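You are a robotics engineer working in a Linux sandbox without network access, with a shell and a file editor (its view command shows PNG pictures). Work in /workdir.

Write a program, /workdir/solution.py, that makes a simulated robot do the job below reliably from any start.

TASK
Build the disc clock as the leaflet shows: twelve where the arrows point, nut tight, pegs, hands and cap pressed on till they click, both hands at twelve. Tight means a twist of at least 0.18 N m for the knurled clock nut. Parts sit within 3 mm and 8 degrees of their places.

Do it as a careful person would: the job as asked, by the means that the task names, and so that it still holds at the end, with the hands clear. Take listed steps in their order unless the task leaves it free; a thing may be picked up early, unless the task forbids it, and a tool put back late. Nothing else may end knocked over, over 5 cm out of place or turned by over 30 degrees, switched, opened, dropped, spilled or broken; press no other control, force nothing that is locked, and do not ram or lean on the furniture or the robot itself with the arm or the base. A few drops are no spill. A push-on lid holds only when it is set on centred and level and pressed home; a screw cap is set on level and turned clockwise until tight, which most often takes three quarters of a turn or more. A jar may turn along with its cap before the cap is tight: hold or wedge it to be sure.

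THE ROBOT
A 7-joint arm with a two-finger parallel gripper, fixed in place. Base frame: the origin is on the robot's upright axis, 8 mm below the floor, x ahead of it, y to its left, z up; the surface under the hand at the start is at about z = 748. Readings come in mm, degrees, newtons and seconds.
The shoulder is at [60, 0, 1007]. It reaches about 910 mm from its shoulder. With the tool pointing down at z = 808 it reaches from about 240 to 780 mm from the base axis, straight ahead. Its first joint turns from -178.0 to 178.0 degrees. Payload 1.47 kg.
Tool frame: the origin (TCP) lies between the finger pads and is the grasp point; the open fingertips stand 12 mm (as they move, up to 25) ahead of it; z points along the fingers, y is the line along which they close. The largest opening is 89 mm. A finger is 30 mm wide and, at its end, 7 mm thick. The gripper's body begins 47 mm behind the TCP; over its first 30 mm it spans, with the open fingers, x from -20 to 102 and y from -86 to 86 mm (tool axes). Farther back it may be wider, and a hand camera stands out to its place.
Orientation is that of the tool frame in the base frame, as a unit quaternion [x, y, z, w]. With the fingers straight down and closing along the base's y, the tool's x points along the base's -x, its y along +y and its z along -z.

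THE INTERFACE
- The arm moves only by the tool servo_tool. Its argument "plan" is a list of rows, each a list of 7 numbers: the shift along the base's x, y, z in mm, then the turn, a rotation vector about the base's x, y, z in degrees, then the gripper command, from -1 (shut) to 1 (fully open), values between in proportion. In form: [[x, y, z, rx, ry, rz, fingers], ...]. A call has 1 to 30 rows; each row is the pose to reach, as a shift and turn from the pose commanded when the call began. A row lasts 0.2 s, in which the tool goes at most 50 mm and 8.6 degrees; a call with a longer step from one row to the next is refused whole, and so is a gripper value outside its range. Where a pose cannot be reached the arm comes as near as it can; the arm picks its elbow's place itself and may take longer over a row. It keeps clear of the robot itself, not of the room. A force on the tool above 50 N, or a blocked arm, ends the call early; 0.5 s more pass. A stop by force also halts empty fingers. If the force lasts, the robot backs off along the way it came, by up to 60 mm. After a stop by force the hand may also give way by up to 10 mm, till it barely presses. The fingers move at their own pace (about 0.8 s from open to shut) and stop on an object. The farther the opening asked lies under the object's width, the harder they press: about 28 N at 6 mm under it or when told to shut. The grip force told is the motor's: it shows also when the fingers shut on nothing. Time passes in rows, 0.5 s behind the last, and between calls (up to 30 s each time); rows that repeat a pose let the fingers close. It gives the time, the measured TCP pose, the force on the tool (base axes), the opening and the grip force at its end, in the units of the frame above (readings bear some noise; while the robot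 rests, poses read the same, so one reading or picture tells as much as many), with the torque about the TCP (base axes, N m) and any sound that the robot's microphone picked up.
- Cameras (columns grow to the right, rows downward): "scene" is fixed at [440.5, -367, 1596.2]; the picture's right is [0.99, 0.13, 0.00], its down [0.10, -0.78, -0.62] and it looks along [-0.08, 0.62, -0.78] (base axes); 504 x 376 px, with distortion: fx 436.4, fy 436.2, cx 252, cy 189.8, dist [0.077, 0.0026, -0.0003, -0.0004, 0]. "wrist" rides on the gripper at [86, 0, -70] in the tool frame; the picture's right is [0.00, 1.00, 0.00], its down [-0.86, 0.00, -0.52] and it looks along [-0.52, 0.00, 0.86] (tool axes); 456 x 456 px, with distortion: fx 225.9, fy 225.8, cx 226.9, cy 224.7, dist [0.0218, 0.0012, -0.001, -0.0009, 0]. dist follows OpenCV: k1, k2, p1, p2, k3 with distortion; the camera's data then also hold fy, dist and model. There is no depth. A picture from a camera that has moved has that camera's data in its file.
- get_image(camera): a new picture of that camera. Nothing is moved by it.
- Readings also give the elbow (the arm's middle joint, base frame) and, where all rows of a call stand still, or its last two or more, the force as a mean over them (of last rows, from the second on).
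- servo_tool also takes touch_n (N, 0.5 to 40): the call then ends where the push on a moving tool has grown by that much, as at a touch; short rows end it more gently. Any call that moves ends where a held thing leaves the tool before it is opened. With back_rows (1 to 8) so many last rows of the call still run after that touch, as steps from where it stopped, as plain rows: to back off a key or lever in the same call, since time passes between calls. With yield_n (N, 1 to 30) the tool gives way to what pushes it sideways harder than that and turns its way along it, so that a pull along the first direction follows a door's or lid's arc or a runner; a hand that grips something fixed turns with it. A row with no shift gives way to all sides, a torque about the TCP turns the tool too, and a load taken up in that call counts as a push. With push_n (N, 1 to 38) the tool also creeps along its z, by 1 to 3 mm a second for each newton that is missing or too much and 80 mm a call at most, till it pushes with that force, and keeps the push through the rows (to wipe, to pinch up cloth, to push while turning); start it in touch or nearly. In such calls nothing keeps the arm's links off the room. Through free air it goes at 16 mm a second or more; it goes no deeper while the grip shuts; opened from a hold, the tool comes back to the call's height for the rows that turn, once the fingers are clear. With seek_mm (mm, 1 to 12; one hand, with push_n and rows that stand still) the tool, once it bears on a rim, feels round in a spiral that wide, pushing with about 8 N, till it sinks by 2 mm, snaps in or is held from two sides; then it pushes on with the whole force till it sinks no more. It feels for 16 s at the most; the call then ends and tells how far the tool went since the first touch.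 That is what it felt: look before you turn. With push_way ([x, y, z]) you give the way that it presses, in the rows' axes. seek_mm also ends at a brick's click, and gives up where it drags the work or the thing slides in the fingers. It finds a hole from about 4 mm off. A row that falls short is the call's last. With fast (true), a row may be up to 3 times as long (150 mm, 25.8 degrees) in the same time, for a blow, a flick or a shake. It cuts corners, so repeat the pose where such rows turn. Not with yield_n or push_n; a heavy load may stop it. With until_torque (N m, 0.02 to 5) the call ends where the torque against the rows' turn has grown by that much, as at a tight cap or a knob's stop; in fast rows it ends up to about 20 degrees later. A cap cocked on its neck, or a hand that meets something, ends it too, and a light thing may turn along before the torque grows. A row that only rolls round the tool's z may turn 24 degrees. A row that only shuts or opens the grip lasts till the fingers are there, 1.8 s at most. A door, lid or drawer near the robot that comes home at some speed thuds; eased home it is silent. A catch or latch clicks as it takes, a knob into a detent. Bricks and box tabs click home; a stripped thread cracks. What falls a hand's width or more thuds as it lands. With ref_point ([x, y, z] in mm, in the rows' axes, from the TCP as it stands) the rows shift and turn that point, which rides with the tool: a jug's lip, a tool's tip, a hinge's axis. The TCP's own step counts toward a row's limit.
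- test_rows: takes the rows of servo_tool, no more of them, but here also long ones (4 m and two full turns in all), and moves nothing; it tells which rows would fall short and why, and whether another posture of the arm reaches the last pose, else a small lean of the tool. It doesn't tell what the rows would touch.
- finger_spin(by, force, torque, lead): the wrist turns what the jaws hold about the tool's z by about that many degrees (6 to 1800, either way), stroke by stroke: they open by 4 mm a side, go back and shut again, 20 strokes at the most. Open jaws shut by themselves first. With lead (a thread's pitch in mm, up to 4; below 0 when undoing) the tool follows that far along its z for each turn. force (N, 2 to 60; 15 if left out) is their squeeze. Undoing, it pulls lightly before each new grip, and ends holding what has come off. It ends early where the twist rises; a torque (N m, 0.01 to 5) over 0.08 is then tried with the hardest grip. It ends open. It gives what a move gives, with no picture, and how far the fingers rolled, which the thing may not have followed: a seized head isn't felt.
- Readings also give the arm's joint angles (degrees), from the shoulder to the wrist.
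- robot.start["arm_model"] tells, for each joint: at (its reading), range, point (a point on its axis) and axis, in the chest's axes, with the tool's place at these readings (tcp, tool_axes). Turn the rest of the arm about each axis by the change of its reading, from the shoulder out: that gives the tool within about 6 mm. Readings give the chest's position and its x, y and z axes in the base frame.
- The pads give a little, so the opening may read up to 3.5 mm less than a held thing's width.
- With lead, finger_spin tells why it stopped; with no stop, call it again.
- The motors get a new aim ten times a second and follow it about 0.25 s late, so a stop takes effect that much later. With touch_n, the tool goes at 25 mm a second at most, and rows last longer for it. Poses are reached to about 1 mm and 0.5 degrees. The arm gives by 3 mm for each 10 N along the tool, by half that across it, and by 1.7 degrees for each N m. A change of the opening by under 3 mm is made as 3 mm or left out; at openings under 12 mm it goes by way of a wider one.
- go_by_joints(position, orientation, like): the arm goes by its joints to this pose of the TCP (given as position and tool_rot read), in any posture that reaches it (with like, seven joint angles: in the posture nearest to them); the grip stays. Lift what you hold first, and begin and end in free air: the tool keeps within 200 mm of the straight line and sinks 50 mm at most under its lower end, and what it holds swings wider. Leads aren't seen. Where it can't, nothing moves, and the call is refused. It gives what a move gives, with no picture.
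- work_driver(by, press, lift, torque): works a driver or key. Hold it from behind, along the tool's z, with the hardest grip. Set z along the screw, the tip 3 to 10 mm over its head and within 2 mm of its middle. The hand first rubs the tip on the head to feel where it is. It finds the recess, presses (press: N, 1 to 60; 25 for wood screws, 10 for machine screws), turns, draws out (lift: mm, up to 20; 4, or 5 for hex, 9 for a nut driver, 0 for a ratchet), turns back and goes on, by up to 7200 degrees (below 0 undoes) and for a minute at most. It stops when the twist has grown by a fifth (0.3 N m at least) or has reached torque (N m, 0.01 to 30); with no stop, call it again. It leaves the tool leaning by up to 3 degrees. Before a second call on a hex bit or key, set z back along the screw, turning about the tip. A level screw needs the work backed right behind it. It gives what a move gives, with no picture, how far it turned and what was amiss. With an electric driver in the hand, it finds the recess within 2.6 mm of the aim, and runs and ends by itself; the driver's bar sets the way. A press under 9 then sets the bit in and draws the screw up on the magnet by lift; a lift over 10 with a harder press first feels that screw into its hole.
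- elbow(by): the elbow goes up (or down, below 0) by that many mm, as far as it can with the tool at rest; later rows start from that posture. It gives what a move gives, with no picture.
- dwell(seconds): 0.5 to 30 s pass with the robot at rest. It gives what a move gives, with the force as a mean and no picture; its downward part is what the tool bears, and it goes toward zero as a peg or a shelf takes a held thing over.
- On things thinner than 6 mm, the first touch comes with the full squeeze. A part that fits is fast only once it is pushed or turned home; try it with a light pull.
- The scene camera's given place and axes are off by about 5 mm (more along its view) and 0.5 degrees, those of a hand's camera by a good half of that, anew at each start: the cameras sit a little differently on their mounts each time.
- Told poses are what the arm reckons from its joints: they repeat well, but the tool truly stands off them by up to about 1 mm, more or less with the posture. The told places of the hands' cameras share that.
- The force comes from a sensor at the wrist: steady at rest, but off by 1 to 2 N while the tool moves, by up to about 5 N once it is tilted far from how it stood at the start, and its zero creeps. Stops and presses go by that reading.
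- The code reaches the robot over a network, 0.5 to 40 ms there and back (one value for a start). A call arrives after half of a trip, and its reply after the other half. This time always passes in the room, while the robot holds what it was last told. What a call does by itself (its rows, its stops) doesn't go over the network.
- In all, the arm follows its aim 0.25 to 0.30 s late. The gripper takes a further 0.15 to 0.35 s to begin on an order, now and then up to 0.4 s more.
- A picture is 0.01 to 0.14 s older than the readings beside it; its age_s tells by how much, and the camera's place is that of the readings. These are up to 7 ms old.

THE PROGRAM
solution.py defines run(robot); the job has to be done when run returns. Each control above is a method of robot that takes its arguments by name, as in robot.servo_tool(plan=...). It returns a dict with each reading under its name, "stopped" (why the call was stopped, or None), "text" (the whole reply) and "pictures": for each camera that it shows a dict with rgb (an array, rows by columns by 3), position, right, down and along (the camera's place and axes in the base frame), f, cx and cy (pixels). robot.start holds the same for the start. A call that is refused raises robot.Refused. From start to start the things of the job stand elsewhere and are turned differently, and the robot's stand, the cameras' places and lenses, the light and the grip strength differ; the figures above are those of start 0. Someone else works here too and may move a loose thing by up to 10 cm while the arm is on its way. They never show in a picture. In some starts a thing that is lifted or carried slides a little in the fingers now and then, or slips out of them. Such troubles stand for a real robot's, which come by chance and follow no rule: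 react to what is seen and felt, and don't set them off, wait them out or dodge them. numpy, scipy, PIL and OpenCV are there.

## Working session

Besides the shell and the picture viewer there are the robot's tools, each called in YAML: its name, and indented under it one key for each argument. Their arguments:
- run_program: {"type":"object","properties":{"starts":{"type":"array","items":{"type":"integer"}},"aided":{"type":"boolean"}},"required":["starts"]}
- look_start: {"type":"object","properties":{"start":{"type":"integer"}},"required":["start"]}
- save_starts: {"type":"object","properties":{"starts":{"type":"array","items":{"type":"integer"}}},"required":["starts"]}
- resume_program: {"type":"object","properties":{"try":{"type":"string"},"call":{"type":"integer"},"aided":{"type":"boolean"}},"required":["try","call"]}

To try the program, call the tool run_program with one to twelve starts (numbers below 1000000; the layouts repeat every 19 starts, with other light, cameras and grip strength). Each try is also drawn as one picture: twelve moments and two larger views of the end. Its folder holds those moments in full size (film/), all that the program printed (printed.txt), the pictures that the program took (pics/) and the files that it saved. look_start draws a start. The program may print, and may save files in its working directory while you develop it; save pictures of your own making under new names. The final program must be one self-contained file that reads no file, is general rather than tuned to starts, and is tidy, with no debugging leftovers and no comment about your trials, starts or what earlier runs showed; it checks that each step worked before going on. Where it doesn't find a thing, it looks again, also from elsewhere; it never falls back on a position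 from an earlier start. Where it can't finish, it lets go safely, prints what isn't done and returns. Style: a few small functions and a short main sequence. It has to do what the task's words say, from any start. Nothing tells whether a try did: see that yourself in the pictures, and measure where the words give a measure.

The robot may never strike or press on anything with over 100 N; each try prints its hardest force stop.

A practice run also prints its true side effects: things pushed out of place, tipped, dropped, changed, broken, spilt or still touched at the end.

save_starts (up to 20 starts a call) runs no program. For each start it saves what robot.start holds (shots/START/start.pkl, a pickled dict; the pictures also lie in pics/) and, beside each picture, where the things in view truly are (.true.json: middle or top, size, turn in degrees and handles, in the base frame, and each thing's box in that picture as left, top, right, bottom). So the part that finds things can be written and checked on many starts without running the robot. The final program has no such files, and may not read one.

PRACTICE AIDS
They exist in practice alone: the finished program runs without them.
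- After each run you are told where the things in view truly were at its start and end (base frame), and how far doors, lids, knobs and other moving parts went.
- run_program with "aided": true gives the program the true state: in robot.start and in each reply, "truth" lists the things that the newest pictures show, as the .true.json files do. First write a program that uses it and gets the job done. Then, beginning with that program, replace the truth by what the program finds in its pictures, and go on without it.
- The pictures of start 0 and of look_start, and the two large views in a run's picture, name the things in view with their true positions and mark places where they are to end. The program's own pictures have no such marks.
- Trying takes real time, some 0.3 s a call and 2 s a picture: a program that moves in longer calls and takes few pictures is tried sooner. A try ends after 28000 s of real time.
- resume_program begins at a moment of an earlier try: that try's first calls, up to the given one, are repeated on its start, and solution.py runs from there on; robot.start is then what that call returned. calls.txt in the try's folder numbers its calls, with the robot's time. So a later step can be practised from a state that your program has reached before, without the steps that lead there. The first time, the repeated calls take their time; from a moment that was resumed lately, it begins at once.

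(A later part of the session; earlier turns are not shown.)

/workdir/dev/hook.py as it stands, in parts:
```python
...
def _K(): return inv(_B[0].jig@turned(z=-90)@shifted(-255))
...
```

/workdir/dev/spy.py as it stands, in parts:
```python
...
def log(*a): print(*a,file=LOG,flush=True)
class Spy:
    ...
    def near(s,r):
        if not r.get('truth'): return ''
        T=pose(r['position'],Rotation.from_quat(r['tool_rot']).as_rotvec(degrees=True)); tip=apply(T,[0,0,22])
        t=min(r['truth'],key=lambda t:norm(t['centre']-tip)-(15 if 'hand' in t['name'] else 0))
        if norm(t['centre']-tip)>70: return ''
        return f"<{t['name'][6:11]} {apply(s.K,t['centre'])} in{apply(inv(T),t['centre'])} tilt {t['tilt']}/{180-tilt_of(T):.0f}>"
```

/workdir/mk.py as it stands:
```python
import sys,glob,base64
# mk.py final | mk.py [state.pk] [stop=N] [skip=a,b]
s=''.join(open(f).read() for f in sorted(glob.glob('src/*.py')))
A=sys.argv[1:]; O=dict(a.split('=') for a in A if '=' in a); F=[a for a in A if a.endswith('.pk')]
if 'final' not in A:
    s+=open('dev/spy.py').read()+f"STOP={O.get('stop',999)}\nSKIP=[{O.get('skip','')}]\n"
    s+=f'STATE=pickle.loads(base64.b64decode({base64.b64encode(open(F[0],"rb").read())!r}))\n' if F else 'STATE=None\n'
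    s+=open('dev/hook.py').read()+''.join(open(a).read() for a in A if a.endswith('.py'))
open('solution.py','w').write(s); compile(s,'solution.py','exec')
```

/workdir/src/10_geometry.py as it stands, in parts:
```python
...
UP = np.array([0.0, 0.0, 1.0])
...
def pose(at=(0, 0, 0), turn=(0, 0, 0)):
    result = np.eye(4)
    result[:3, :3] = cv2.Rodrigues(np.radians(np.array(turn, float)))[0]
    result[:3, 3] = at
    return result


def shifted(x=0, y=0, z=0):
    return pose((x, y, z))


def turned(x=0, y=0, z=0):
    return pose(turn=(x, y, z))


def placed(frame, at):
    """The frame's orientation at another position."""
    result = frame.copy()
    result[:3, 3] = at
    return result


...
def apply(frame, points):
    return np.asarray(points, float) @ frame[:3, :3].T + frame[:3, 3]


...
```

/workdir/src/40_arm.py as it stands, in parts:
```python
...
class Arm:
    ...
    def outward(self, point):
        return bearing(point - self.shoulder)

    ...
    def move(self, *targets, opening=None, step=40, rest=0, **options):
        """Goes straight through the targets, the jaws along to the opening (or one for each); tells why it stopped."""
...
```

View /workdir/v/a.png

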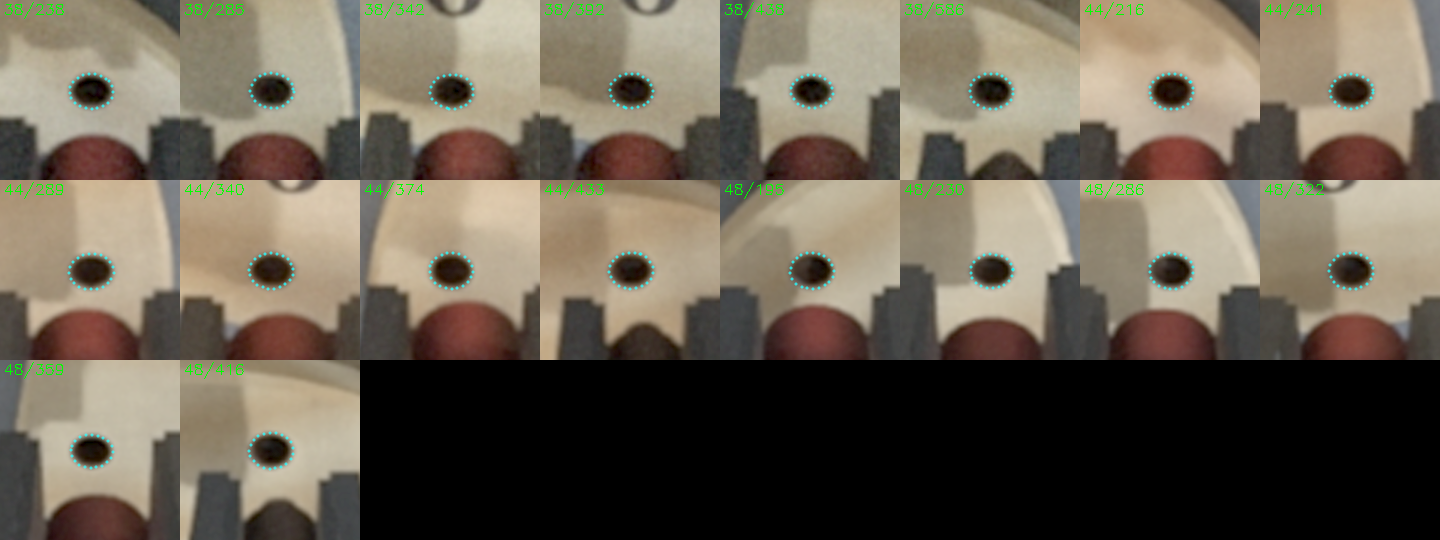

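```bash
cd /workdir && cat > dev/y3.py <<'E'
def way(a,k=.5): w=-k*turned(z=a.outward(a.pose[:3,3]))[:3,0]-UP; return (w/norm(w)).round(3).tolist()
def over(a,xy): return placed(a.pose,[*xy[:2],a.pose[2,3]])
def st(a): return f"{apply(_K(),a.pose[:3,3])-[296.1,73.2,0]} F{_K()[:3,:3]@a.reading['wrist_force']-[.6,-.8,0]} {R.near(R.last).split('tilt')[1]}"
def build(b):
    a=b.arm; a.opening=0; K=inv(_K()); T=a.pose
    for dx,dy in ((0,0),(0,-1),(0,-2),(0,-3),(0,1),(0,2),(1,-1),(2,-1),(-1,-1),(-2,-1)):
        hole=apply(K,[296.1+dx,73.2+dy,82]); a.move(placed(T,hole),step=6,rest=2); o=[st(a)]
        for dz in (-3,-2,-2): a.move(shifted(z=dz)@a.pose,step=1.1,rest=3); o.append(st(a))
        log('S',dx,dy,*o); a.move(shifted(z=7)@a.pose,step=2,rest=2)
E
python mk.py runs/030_start48/state_0378.pk dev/y3.py
```

```text
(no output)
```

resume_program:
  try: "030_start48"
  call: 416
  aided: true

```text
start 48: the program ran to its end; ended at 888 s after 50 calls; force stops 0; side effects: clock peg1 is still touched; picture: runs/032_start48/film.png
truly, at the start (base frame, mm): clock face middle [438.0, 202.0, 765.0], turned -85.0 degrees; brown centre disc middle [588.0, -228.0, 750.0], turned -90.0 degrees; small brown peg middle [330.0, -89.0, 740.0], turned 150.0 degrees; small brown peg middle [294.0, -143.0, 740.0], turned -152.0 degrees; small brown peg middle [290.0, -281.0, 740.0], turned 10.0 degrees; small brown peg middle [330.0, -458.0, 740.0], turned -44.0 degrees; small brown peg middle [398.0, -228.0, 747.0], turned -85.0 degrees; small brown peg middle [402.0, -278.0, 747.0], turned -85.0 degrees; small brown peg middle [406.0, -328.0, 747.0], turned -85.0 degrees; small brown peg middle [569.0, -430.0, 740.0], turned -23.0 degrees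; large red peg middle [447.0, -224.0, 747.0], turned -85.0 degrees; large red peg middle [490.0, -264.0, 742.0], turned -40.0 degrees; large red peg middle [456.0, -323.0, 747.0], turned -85.0 degrees; large red peg middle [494.0, -366.0, 742.0], turned -109.0 degrees; knurled clock nut middle [527.0, -227.0, 751.0], turned -85.0 degrees; short blue hour hand middle [584.0, -328.0, 742.0], turned -87.0 degrees
truly, at the end (base frame, mm): clock face middle [459.0, -52.0, 771.0], turned -85.0 degrees; brown centre disc middle [459.0, -52.0, 781.0], turned 52.0 degrees; small brown peg middle [535.0, -85.0, 793.0], turned -117.0 degrees; small brown peg middle [290.0, -281.0, 740.0], turned 10.0 degrees; small brown peg middle [330.0, -458.0, 740.0], turned -44.0 degrees; small brown peg middle [398.0, -228.0, 747.0], turned -85.0 degrees; small brown peg middle [402.0, -278.0, 747.0], turned -85.0 degrees; small brown peg middle [406.0, -328.0, 747.0], turned -85.0 degrees; small brown peg middle [569.0, -430.0, 740.0], turned -23.0 degrees; large red peg middle [541.0, -45.0, 781.0], turned -95.0 degrees; large red peg middle [465.0, -135.0, 781.0], turned -160.0 degrees; large red peg middle [376.0, -59.0, 781.0], turned -44.0 degrees; large red peg middle [452.0, 31.0, 781.0], turned -99.0 degrees; knurled clock nut middle [458.0, -52.0, 788.0], turned -73.0 degrees; short blue hour hand middle [584.0, -328.0, 742.0], turned -87.0 degrees; long green minute hand middle [574.0, -361.0, 750.0], turned -85.0 degrees
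```

```bash
cd /workdir && grep '^S' runs/032_start48/log.txt | sed 's/  */ /g; s/\[ /[/g; s/\. / /g'
```

```text
S 0 0 [-0.4 -0.6 81.2] F[0 -0.1 -0 ] 0/0> [-0.2 -0.9 78.1] F[0.5 -0.7 0.7] 0/0> [-0.2 -0.5 77.6] F[-0 -3.3 3.9] 0/0> [-0.1 -0.7 76.8] F[-0.1 -2.8 4.8] 0/0>
S 0 -1 [-0.3 -1.4 82.3] F[0.3 0.4 -0.1] 0/0> [-0.1 -1 79 ] F[-0.1 0.2 -0 ] 0/0> [-0.1 -0.9 77.7] F[0.1 0 1.8] 0/0> [-0.1 -1 76.7] F[-0.1 -0 3 ] 0/0>
S 0 -2 [-0 -2.2 81.5] F[0.1 0.2 0.1] 0/0> [-0.1 -2.4 78.4] F[0.2 0.2 -0.3] 3/0> [-0.3 -1.9 77.4] F[1.3 2.2 2.1] 3/0> [-0.1 -1.8 75.9] F[0.6 1 4.6] 3/0>
S 0 -3 [-0.4 -3 82.3] F[-0.3 0.3 -0.5] 3/0> [-0.5 -3 79.5] F[0 -0.1 -0.3] 3/0> [-0.1 -2.5 77.9] F[0.6 1.4 0.9] 3/0> [-0.2 -2.7 77.5] F[1.7 1.9 2.6] 4/0>
S 0 1 [-0.2 1.3 82.2] F[0.1 -0.1 -0.5] 9/0> [-0.4 1.5 78.6] F[0.1 -0.1 -0.2] 9/0> [-0.5 1.3 77.9] F[0.1 0.2 -0.2] 9/0> [-0.1 1.8 76.4] F[-0.2 0.1 2.1] 9/0>
S 0 2 [-0.6 2.4 81.8] F[0.2 0.3 -0.4] 9/0> [-0.3 2.7 79.8] F[0.1 0.3 -0.4] 9/0> [-0.2 2.7 77.7] F[0.2 0.3 -0.4] 9/0> [-0.2 3 76.6] F[0.1 0.5 1.9] 9/0>
S 1 -1 [1.8 -0.7 82.2] F[0.2 0.2 -0.3] 9/0> [2 -0.7 78.5] F[0.1 0.2 -0.2] 9/0> [2 -0.5 77.8] F[0.2 0.3 -0.2] 9/0> [2.1 -0.3 76.2] F[-0.1 0.5 2.1] 9/0>
S 2 -1 [1.9 -0.9 81.8] F[-0.1 0.2 -0.6] 9/0> [2.1 -0.8 79.8] F[0.2 0.3 -0.4] 9/0> [2.1 -0.8 77.9] F[-0 0.5 -0.4] 9/0> [2.1 -0.5 76.1] F[-0.4 0.1 1.9] 9/0>
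S -1 -1 [-1.4 -1.4 82.1] F[-0.1 0.2 -0.3] 9/0> [-1.1 -1.1 79.8] F[0.5 0.2 -0.6] 9/0> [-1.4 -1.3 77.8] F[0.1 0.1 -0.1] 9/0> [-1 -1 76.2] F[-0.2 -0.1 2.3] 9/0>
S -2 -1 [-1.9 -0.6 81.9] F[0.2 0.3 -0.7] 9/0> [-2.1 -0.4 78.8] F[-0.2 0.5 -0 ] 9/0> [-2.2 -0.5 76.8] F[0 0.1 -0 ] 9/0> [-2.1 -0.1 76.4] F[-0.2 0.2 2.4] 9/0>
```

```bash
cd /workdir && wc -l src/*.py && cat src/10_geometry.py src/20_kit.py
```

```text
  101 src/10_geometry.py
   61 src/20_kit.py
  198 src/30_vision.py
   88 src/35_finding.py
  128 src/40_arm.py
  195 src/50_bench.py
  166 src/60_grasp.py
  329 src/70_steps.py
 1266 total
"""Builds the disc clock: face, centre disc, nut, red pegs, brown pegs, hour hand, minute hand, cap.

Lengths are in mm and angles in degrees. A pose is a 4 x 4 matrix. A part's frame has its origin at
the foot of its axis, z up that axis and, for the face and the hands, x toward twelve.
"""
from contextlib import suppress
from dataclasses import dataclass
from functools import lru_cache
from itertools import chain, combinations, product

import cv2
import numpy as np
from numpy.linalg import inv, norm
from scipy import ndimage
from scipy.spatial.transform import Rotation

UP = np.array([0.0, 0.0, 1.0])


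class Trouble(Exception):
    """A step did not work out."""


# ---------------------------------------------------------------- geometry

def pose(at=(0, 0, 0), turn=(0, 0, 0)):
    result = np.eye(4)
    result[:3, :3] = cv2.Rodrigues(np.radians(np.array(turn, float)))[0]
    result[:3, 3] = at
    return result


def shifted(x=0, y=0, z=0):
    return pose((x, y, z))


def turned(x=0, y=0, z=0):
    return pose(turn=(x, y, z))


def placed(frame, at):
    """The frame's orientation at another position."""
    result = frame.copy()
    result[:3, 3] = at
    return result


def spun(frame, *turn):
    """The frame turned where it stands, by a rotation vector in base axes."""
    return placed(turned(*turn) @ frame, frame[:3, 3])


def apply(frame, points):
    return np.asarray(points, float) @ frame[:3, :3].T + frame[:3, 3]


def step_between(start, end):
    """Shift and rotation vector, in base axes, that lead from one pose to another."""
    turn = Rotation.from_matrix(end[:3, :3] @ start[:3, :3].T).as_rotvec(degrees=True)
    return np.r_[end[:3, 3] - start[:3, 3], turn]


def bearing(vector):
    return np.degrees(np.arctan2(vector[1], vector[0]))


def apart(first, second):
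    """The level distance between points."""
    return norm(first[..., :2] - second[..., :2], axis=-1)


def tilt_of(frame):
    return np.degrees(np.arccos(np.clip(frame[2, 2], -1, 1)))


def wrapped(angle):
    return (angle + 180) % 360 - 180


def lattice(xs, ys, zs):
    return np.stack(np.meshgrid(xs, ys, zs), -1).reshape(-1, 3).astype(float)


def circle(radius, z, count=24):
    angles = np.linspace(0, 2 * np.pi, count, endpoint=False)
    return np.c_[radius * np.cos(angles), radius * np.sin(angles), np.full(count, z)]


def lathe(*rings):
    return np.vstack([circle(radius, z) for radius, z in rings])


def block(length, width, height):
    return lattice([-length / 2, length / 2], [-width / 2, width / 2], [0, height])


def blade(stations, heights):
    """A shape that is mirrored about y = 0, from (x, half width) pairs."""
    return np.vstack([lattice(x, [-half, half], heights) for x, half in stations])


# ---------------------------------------------------------------- the kit

@dataclass(eq=False)
class Shape:
    name: str
    colour: str
    pieces: list            # convex pieces, each given by its corners
    radius: float = 0       # of the round side that the fingers hold
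    band: tuple = (0, 0)    # from where to where that side reaches along the axis
    length: float = 0       # of a hand, from its axis to its point

    def __post_init__(self):
        self.corners = np.vstack(self.pieces)
        self.height = self.corners[:, 2].max()
        self.middle = np.mean(self.band) * UP
        self.points = np.vstack(np.linspace(self.corners, self.middle, 6, endpoint=False))


@dataclass(eq=False)
class Part:
    shape: Shape
    pose: np.ndarray
    match: float = 1        # how well it agrees with the pictures

    @property
    def middle(self):
        return apply(self.pose, self.shape.middle)

    @property
    def lowest(self):
        """The point under the middle that is level with the lowest corner."""
        return np.r_[self.middle[:2], apply(self.pose, self.shape.corners)[:, 2].min()]


STEM, HUB = lathe((3.5, 0), (4, 0.7), (4, 6)), lathe((7.9, 0), (7.9, 5.8), (6.9, 7))
RED_PEG = Shape("red peg", "red", [STEM, lathe((10, 6), (10, 16.5), (8.6, 18))], 10, (6, 17))
BROWN_PEG = Shape("brown peg", "brown", [STEM, lathe((7, 6), (7, 16.5), (5.6, 18))], 7, (6, 17))
DISC = Shape("centre disc", "brown", [lathe((25.2, 0), (25.2, 5), (24.2, 6))], 25, (0, 6))
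NUT = Shape("nut", "brass", [lathe((13, 0), (13, 7.5), (12.4, 8))], 13, (0, 8))
CAP = Shape("cap", "brass", [lathe((6.4, 0), (6.4, 7.3), (5.6, 9.1), (3.9, 10))], 6.5, (0, 8))
HOUR_HAND = Shape("hour hand", "blue", [HUB, blade([(0, 6.3), (39, 4.1), (48, 0)], [1, 3.3])], 8, (0, 7), 48)
MINUTE_HAND = Shape("minute hand", "green", [HUB, blade([(0, 4.9), (62, 3.3), (70, 0)], [0.6, 3.4])], 8, (0, 7), 70)
SMALL_PARTS = {DISC: 1, NUT: 1, RED_PEG: 4, BROWN_PEG: 8, HOUR_HAND: 1, MINUTE_HAND: 1, CAP: 1}

FACE = Shape("face", "wood", [np.vstack([circle(100, 0, 90), circle(100, 15, 90)])], 100, (0, 15))
DIAL = Shape("dial", "dark", [circle(4.7, 0) + hole for hole in circle(83, FACE.height, 12)])
HOLE = Shape("hole", "dark", [circle(4.7, 0)])
RAILS = Shape("face's rest", "wood", [block(124, 108, 25)])
JIG = Shape("jig", "wood", [block(150, 150, 30)])
MOVEMENT = Shape("movement", "brass", [block(55, 55, 38), lathe((4, 38), (4, 60)), lathe((2, 60), (2, 81))], 22)
ARROWS = Shape("arrows", "light", [blade(outline, 38) + [0, side, 0] for side in (-17.2, 17.2) for outline in
                                   ([(-16.5, 2.8), (9, 2.8)], [(6.5, 7.8), (22.5, 0)])])
PEG_BOARD = Shape("peg board", "wood", [block(146, 196, 12)])
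TRAY = Shape("tray", "wood", [block(115, 195, 6)])
POSTS = Shape("tray's posts", "wood", [block(6, 8, 14) + place for place in lattice([-4, -30.5], [-26, -72], 0)]
              + [circle(radius, 14) + [x, y, 0] for x, y, radius in ((27, 65, 14), (-36, 65, 9), (-36, 18, 5.8))])
KEEP_OUT = Shape("room left to the leaflet and to the things beside the kit", "light",
                 [block(300, 1400, height) + [150 + behind, 0, 0] for behind, height in ((155, 70), (180, 140), (205, 300))]
                 + [block(600, 300, height) - [0, 150 + beside, 0] for beside, height in ((485, 55), (545, 200))])
```

```bash
cd /workdir && cat src/40_arm.py src/50_bench.py
```

```text
# ---------------------------------------------------------------- the arm

WIDEST = 89
AIM_STEPS = np.array([1, 1, 1, 0.5, 0.5, 0.5])      # the arm takes its aim in such steps


def tip_of(opening):
    """How far the fingertips stand ahead of the TCP."""
    return np.sqrt(55 ** 2 - (opening / 2 - 9) ** 2) - 30


def pointing(yaw, lean=0):
    """Fingers down, the camera on the side given by yaw; lean swings the fingers toward that side."""
    return turned(z=yaw) @ turned(y=-lean) @ turned(x=180)


class Arm:
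    def __init__(self, robot):
        self.robot, self.reading, self.opening, self.clicked = robot, robot.start, WIDEST, False
        self.model = {key: np.array(value) for key, value in robot.start["arm_model"].items()}
        points = np.vstack([self.model["point"], self.model["tcp"]]) + robot.start["chest position"]
        self.shoulder, self.links = points[0], np.diff(points, axis=0)

    @property
    def pose(self):
        return pose(self.reading["position"], Rotation.from_quat(self.reading["tool_rot"]).as_rotvec(degrees=True))

    @property
    def joints(self):
        return np.array(self.reading["joint angles"])

    def chain(self, joints):
        """The joints' places and axes, and the tool's pose."""
        turn, points, axes = np.eye(3), [self.shoulder], []
        for axis, link, angle in zip(self.model["axis"], self.links, np.radians(joints - self.model["at"])):
            axes.append(turn @ axis)
            turn = turn @ cv2.Rodrigues(axis * angle)[0]
            points.append(points[-1] + turn @ link)
        tool = pose(points.pop())
        tool[:3, :3] = turn @ self.model["tool_axes"].T
        return np.array(points), np.array(axes), tool

    def solve(self, target, joints, margin=15):
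        """A posture near the given one, and with the same third joint, that reaches the target; or None."""
        low, high = (self.model["range"] + [margin, -margin]).T
        errors = []
        while len(errors) < 6 or errors[-1] < 0.9 * errors[-3]:
            points, axes, tool = self.chain(joints)
            error = np.r_[(target - tool)[:3, 3] / 300, cv2.Rodrigues(target[:3, :3] @ tool[:3, :3].T)[0][:, 0]]
            errors.append(norm(error))
            if errors[-1] < 0.002:
                return joints
            slopes = np.vstack([np.cross(axes, tool[:3, 3] - points).T / 300, axes.T]) * (np.arange(7) != 2)
            step = np.degrees(slopes.T @ np.linalg.solve(slopes @ slopes.T + 0.001 * np.eye(6), error))
            joints = np.clip(joints + step / max(1, abs(step).max() / 30), low, high)
        return None

    def posture(self, target):
        """A handy posture that reaches the target, or None. A level hand needs the wrist, or the elbow too, turned out."""
        outward = self.outward(apply(target, -250 * UP))
        across = np.sin(np.radians(bearing(target[:, 2]) - outward)) * norm(target[:2, 2])
        for elbow in (0, 30, 50)[:3 if abs(across) > 0.5 else 1]:
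            elbow = elbow * np.sign(across) + 1.4 * (outward - np.clip(outward, -95, 95))
            guess = np.array([outward - elbow, 35, elbow, 115, 80 * across, 50 + 40 * abs(across), 0])
            rest = inv(self.chain(guess)[2]) @ target
            guess[6] = np.clip(bearing([rest[0, 0] + rest[1, 1], rest[1, 0] - rest[0, 1]]), -150, 150)
            joints = self.solve(target, guess)
            if joints is not None and abs(joints[0]) < 109 and abs(joints[4]) < 115:
                return joints
        return None

    def outward(self, point):
        return bearing(point - self.shoulder)

    def call(self, control, **arguments):
        try:
            self.reading = getattr(self.robot, control)(**arguments)
        except self.robot.Refused as refusal:
            raise Trouble(f"the arm refused a move: {refusal}") from refusal
        self.clicked |= "heard: snap" in self.reading["text"]
        return self.reading["stopped"]

    def move(self, *targets, opening=None, step=40, rest=0, **options):
        """Goes straight through the targets, the jaws along to the opening (or one for each); tells why it stopped."""
        start = self.pose
        path = [(start, self.opening)]
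        for target, width in zip(targets, np.broadcast_to(self.opening if opening is None else opening, len(targets))):
            origin, before = path[-1]
            way = step_between(origin, target)
            count = int(max(norm(way[:3]) / step, norm(way[3:]) / 7)) + 1
            path += [(pose(way[:3] * share) @ spun(origin, *way[3:] * share), before + (width - before) * share)
                     for share in np.arange(1, count + 1) / count]
        plan = np.array([[*step_between(start, target), 2 * width / WIDEST - 1] for target, width in path[1:] + path[-1:] * rest])
        plan[:, :6] = np.round(plan[:, :6] / AIM_STEPS) * AIM_STEPS
        self.opening, stopped = path[-1][1], None
        while len(plan) and not stopped:
            stopped = self.call("servo_tool", plan=plan[:30].tolist(), **options)
            plan = plan[30:] - np.r_[plan[:30][-1, :6], 0]
        return stopped

    def jump(self, target, joints):
        """Goes by the joints; where that is refused, leads the tool along the same way."""
        try:
            return self.call("go_by_joints", position=target[:3, 3].tolist(), like=joints.tolist(),
                             orientation=Rotation.from_matrix(target[:3, :3]).as_quat().tolist())
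        except Trouble:
            return self.move(*[self.chain(between)[2] for between in np.linspace(self.joints, joints, 16)[1:-1]], target, step=25, rest=3)

    def grip(self, opening):
        self.move(self.pose, opening=opening, rest=2)
        return self.reading["width"]

    def push(self, *forces):
        """Presses straight down with each force in turn till something clicks, then eases off; gives the deepest pose."""
        for force in forces:
            if not self.clicked:
                self.move(self.pose, rest=6, push_n=force, push_way=[0, 0, -1], yield_n=1)
        deepest = self.pose
        self.move(self.pose, rest=6, push_n=1, push_way=[0, 0, -1], yield_n=1)
        return deepest

    def unload(self):
        """Takes the last strain off a held part, which would else spring out of its seat when it is let go."""
        self.move(shifted(z=1) @ self.pose, rest=1)
        self.move(self.pose, rest=6, yield_n=1)
        self.move(shifted(z=1) @ self.pose, rest=1)


@lru_cache(maxsize=None)
def gripper(inner, outer, margin):
    """Points on the gripper, a margin off its sides, while the jaws go between two openings."""
    tip, near, far, points = tip_of(inner), inner / 2, outer / 2, []
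    for back, front, inside, outside, low, high, pitch in (
            (-15, 15, near, far + 7, tip - 12, tip, 2), (-15, 15, near, far + 13, tip - 39, tip - 12, 3.5),
            (-16, 16, near, far + 32, tip - 55, tip - 39, 6), (-16, 16, 0, min(far + 50, 88), -80, tip - 55, 8),
            (-24, 24, 0, 52, -77, -47, 8), (-38, 38, 0, 52, -150, -77, 12), (-57, -33, 0, 18, -122, -81, 8),
            (25, 107, 0, 15, -102, -60, 8), (-44, 44, 0, 56, -380, -150, 20)):
        least, most = np.array([[back - margin, inside, low], [front + margin, outside + margin, high]])
        box = lattice(*[np.linspace(start, end, int((end - start) / pitch) + 2) for start, end in zip(least, most)])
        skin = box[((box == least) | (box == most)).any(1)]
        points += [skin, skin * [1, -1, 1]]
    return np.vstack(points)


def viewpoint(point, attitude, distance, slant):
    """The tool pose from which the camera sees the point so far off, at that slant to the fingers."""
    sight = distance * np.array([-np.sin(np.radians(slant)), 0, np.cos(np.radians(slant))])
    return placed(attitude, point) @ pose(-sight - [86, 0, -70])


class Bench:
    """The arm, and what is known of the things round it."""

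    def __init__(self, robot):
        self.arm, self.camera = Arm(robot), Camera(np.eye(4), np.array([0.13, 0.25]))
        self.jig = pose(self.arm.shoulder + [340, 50, -260])    # the middle of the reach, until the jig is found
        self.fixtures, self.loose, self.built = [], [], []
        self.face = self.held = None                            # a held part's pose is in the tool frame

    def relief(self, without=()):
        things = [self.face, *self.fixtures, *self.loose, *self.built]
        return Relief([thing for thing in things if thing and thing not in without], self.jig[:3, 3])

    def reaches(self, tool):
        return self.arm.posture(tool) is not None

    def route(self, target, body):
        """The lowest way to a pose that passes over everything: how far to rise, the postures, how far to come down."""
        arm, relief, posture = self.arm, self.relief(), self.arm.posture(target)
        if posture is None:
            raise Trouble("a pose is out of reach")
        ends = [[(lift, arm.solve(shifted(z=lift) @ end, joints, margin)) for lift in (0, 25, 50, 80, 120, 170)]
                for end, joints, margin in ((arm.pose, arm.joints, -15), (target, posture, 10))]
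        ends = sorted(product(*ends), key=lambda pair: pair[0][0] + pair[1][0])
        drawn_in = [np.r_[joints[0], -10, 0, 130, 0, 55, joints[6]] for joints in (arm.joints, posture)]
        for detour, ((rise, first), (fall, last)) in product(([], drawn_in), ends):
            postures = [first, *detour, last]
            if first is not None and last is not None and all(
                    relief.gap(apply(arm.chain(joints)[2], body)) > 10
                    for joints in np.vstack(np.linspace(postures[:-1], postures[1:], 40))):
                return rise, postures[1:], fall
        raise Trouble("there is no free way")

    def travel(self, target, opening=None):
        arm, width = self.arm, round(self.arm.reading["width"])
        body = gripper(*sorted([width, width if opening is None else opening]), 10)
        if self.held:
            body = np.vstack([body, apply(self.held.pose, self.held.shape.points)])
        rise, (*detour, last), fall = self.route(target, body)
        if rise:
            self.expect_free(arm.move(shifted(z=rise) @ arm.pose, step=20))
        if opening not in (None, arm.opening):
            arm.grip(opening)
        for joints in detour:
            self.expect_free(arm.jump(arm.chain(joints)[2], joints))
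        self.expect_free(arm.jump(shifted(z=fall) @ target, last))
        if fall:
            self.expect_free(arm.move(target, step=20, rest=2))

    def expect_free(self, stopped):
        if self.held and (self.arm.reading["width"] < 1.5 or "left the tool" in (stopped or "")):
            name, self.held = self.held.shape.name, None
            raise Trouble(f"the {name} slipped out")
        if stopped and "left the tool" not in stopped:
            raise Trouble(stopped)

    def look(self):
        """A picture from where the hand is, with the fingers blanked out."""
        half, tip = self.arm.reading["width"] / 2, tip_of(self.arm.reading["width"])
        finger = np.vstack([lattice([-16, 16], [half, half + 7], tip), lattice([-16, 16], [half, half + 45], -45)])
        hidden = [finger, finger * [1, -1, 1], lattice([-20, 24], [-60, 60], [-47, -70])]
        picture = self.arm.robot.get_image(camera="wrist")["pictures"]["wrist"]
        return View(self.camera, picture, [apply(self.arm.pose, piece) for piece in hidden])

    def look_from(self, tools):
        views = []
        for tool in tools:
            self.travel(tool, WIDEST)
            views.append(self.look())
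        return views

    def vantage(self, relief, point, side, sights):
        """The first free pose in reach that shows the point from that side of the arm, or None."""
        outward = self.arm.outward(point)
        for (distance, slant), lean in product(sights, (0, 12, 24)):
            tool = viewpoint(point, pointing(outward, lean) @ turned(z=-side), distance, slant)
            if (relief.gap(apply(tool, gripper(WIDEST, WIDEST, 10))) > 13
                    and relief.in_sight(point, apply(tool, [86, 0, -70])) and self.reaches(tool)):
                return tool
        return None

    def look_round(self, point, sights=((160, 42), (190, 38), (230, 30))):
        """Close pictures of a point from three sides."""
        relief = self.relief()
        point = np.r_[point[:2], np.clip(relief.under(point), point[2], point[2] + 12)]
        tools = {side: self.vantage(relief, point, side, sights) for side in range(-140, 141, 20)}
        sides = [side for side, tool in tools.items() if tool is not None]
        if len(sides) < 3:
            raise Trouble("a place cannot be seen")
        trio = max(combinations(sides, 3), key=lambda trio: min(np.diff([*trio, trio[0] + 360]).min(), 100)
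                   - sum(abs(side) / 100 + tools[side][2, 3] / 5 for side in trio))
        return self.look_from([tools[side] for side in trio[::-1 if self.arm.joints[6] < 0 else 1]])

    def take_stock(self, views, centre, half):
        """Replaces what was known of the loose parts round a place by what the pictures show."""
        found = list(find_parts(views, self.relief(self.loose), centre, half, self.fixtures + self.built))
        self.loose = found + [part for part in self.loose if apart(part.middle, centre) > half - 5
                              and all(apart(part.middle, other.middle) > 8 for other in found)]

    def scan(self, wide=False):
        """Looks over the table for loose parts."""
        relief = self.relief()
        spots = lattice([-150, -20, 110], range(-440, 300, 145), 0) if wide else lattice([-110, 70], [0, -190, -380], 0)
        spots = [np.r_[spot[:2], relief.under(spot)] for spot in apply(self.jig, spots)]
        tools = [self.vantage(relief, spot, 0, [(230, 15), (260, 25)]) for spot in spots]
        self.take_stock(self.look_from([tool for tool in tools if tool is not None]), np.mean(spots, 0), 520 if wide else 380)

    def examine(self, part):
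        """Takes a close look at a loose part and its neighbours; gives the part as it is now."""
        self.take_stock(self.look_round(apply(part.pose, part.shape.middle + [part.shape.length / 4, 0, 0])), part.middle, 45)
        found = [other for other in self.loose if other.shape is part.shape and apart(other.middle, part.middle) < 22]
        if not found:
            raise Trouble(f"the {part.shape.name} is not where it was")
        return min(found, key=lambda other: apart(other.middle, part.middle))


# ---------------------------------------------------------------- finding the kit

def find_face(bench, views):
    """Finds the face, and from its ring of holes the camera's true seat and the colour of the wood."""
    guesses = [best_fit(DIAL, [pose(middle, (0, 0, yaw)) for yaw in (0, 10, 20)], [view], [20, 20, 30, 0, 0, 10], (8, 6, 4, 3, 2))
               for middle, sides, _, view in wooden_things(views, bench.jig[:3, 3] + 20 * UP) if abs(sides - 205).max() < 30]
    face, match = max(guesses, key=lambda guess: guess[1], default=(None, 0))
    if match < 0.3:
        raise Trouble("the face is not in sight")
    middle, outward = apply(face, FACE.height * UP), bench.arm.outward(face[:3, 3])
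    close = bench.look_from(filter(bench.reaches, [
        viewpoint(middle, pointing(outward + side, lean), 215, 20)
        for side, lean in ((-120, 0), (-40, 0), (40, 0), (120, 0), (90, 30), (0, -15), (0, 40))]))
    face, match = fit(DIAL, face, close + views, [20, 20, 30, 0, 0, 10], (12, 10, 8, 5, 3, 2, 2), calibrate=True)
    if match < 0.6:
        raise Trouble("the pictures of the face do not agree")
    patch = apply(face, lattice(range(-60, 61, 3), range(-60, 61, 3), FACE.height))
    bench.camera.wood = np.median([np.median(sample(view.chroma, view.pixels(patch)), 0) for view in close], 0)
    for view in views:
        view.maps.clear()
    return toward_twelve(face, close)


def find_fixtures(bench, views, table):
    """Finds jig, peg board and tray, and turns the jig's frame the way its arrows point."""
    things = list(wooden_things(views, np.r_[bench.jig[:2, 3], table + 12]))
    for shape in (JIG, PEG_BOARD, TRAY):
        guesses = [pose([*middle[:2], table], (0, 0, yaw)) for middle, sides, yaw, _ in things
                   if abs(sides - np.ptp(shape.corners, axis=0)[:2]).max() < 28]
        where, match = best_fit(shape, guesses, views, [20, 20, 0, 0, 0, 10], (8, 5, 3, 2))
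        if match < 0.3:
            raise Trouble(f"the {shape.name} is not in sight")
        bench.fixtures.append(Part(shape, where))
    jig, board, tray = bench.fixtures
    bench.jig = jig.pose
    bench.fixtures.append(Part(MOVEMENT, jig.pose))
    close = bench.look_from([viewpoint(apply(part.pose, 30 * UP), pointing(bench.arm.outward(part.middle) + side, lean), 200, 22)
                             for part, side, lean in ((jig, -80, 0), (jig, 80, 0), (board, 0, 12), (tray, 0, 24))])
    for part in (jig, board, tray):
        part.pose, _ = fit(part.shape, part.pose, close, [5, 5, 2, 0, 0, 3])
    arrows, match = best_fit(ARROWS, [jig.pose @ turned(z=yaw) for yaw in (0, 90, 180, 270)], close[:2], [3, 3, 3, 0, 0, 2], (5, 3, 2, 2))
    if match < 0.4:
        raise Trouble("the arrows cannot be made out")
    bench.jig = placed(arrows, [*jig.pose[:2, 3], table])
    posts = tray.pose @ turned(z=180 * (tray.pose[:, 0] @ arrows[:, 0] < 0))
    bench.fixtures += [Part(POSTS, posts), Part(KEEP_OUT, bench.jig), Part(RAILS, bench.face.pose @ shifted(z=-RAILS.height))]


def survey(bench, attempt):
    bench.fixtures, bench.face, bench.camera.mount = [], None, np.eye(4)
    views = bench.look_from([pose(bench.arm.shoulder, (0, 0, yaw + 12 * attempt * (-1) ** attempt)) @ shifted(360, 0, 125)
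                             @ pointing(0, 25) for yaw in (-25, 15, 55)])
    bench.face = Part(FACE, find_face(bench, views))
    find_fixtures(bench, views, bench.face.pose[2, 3] - RAILS.height)
    bench.scan()
```

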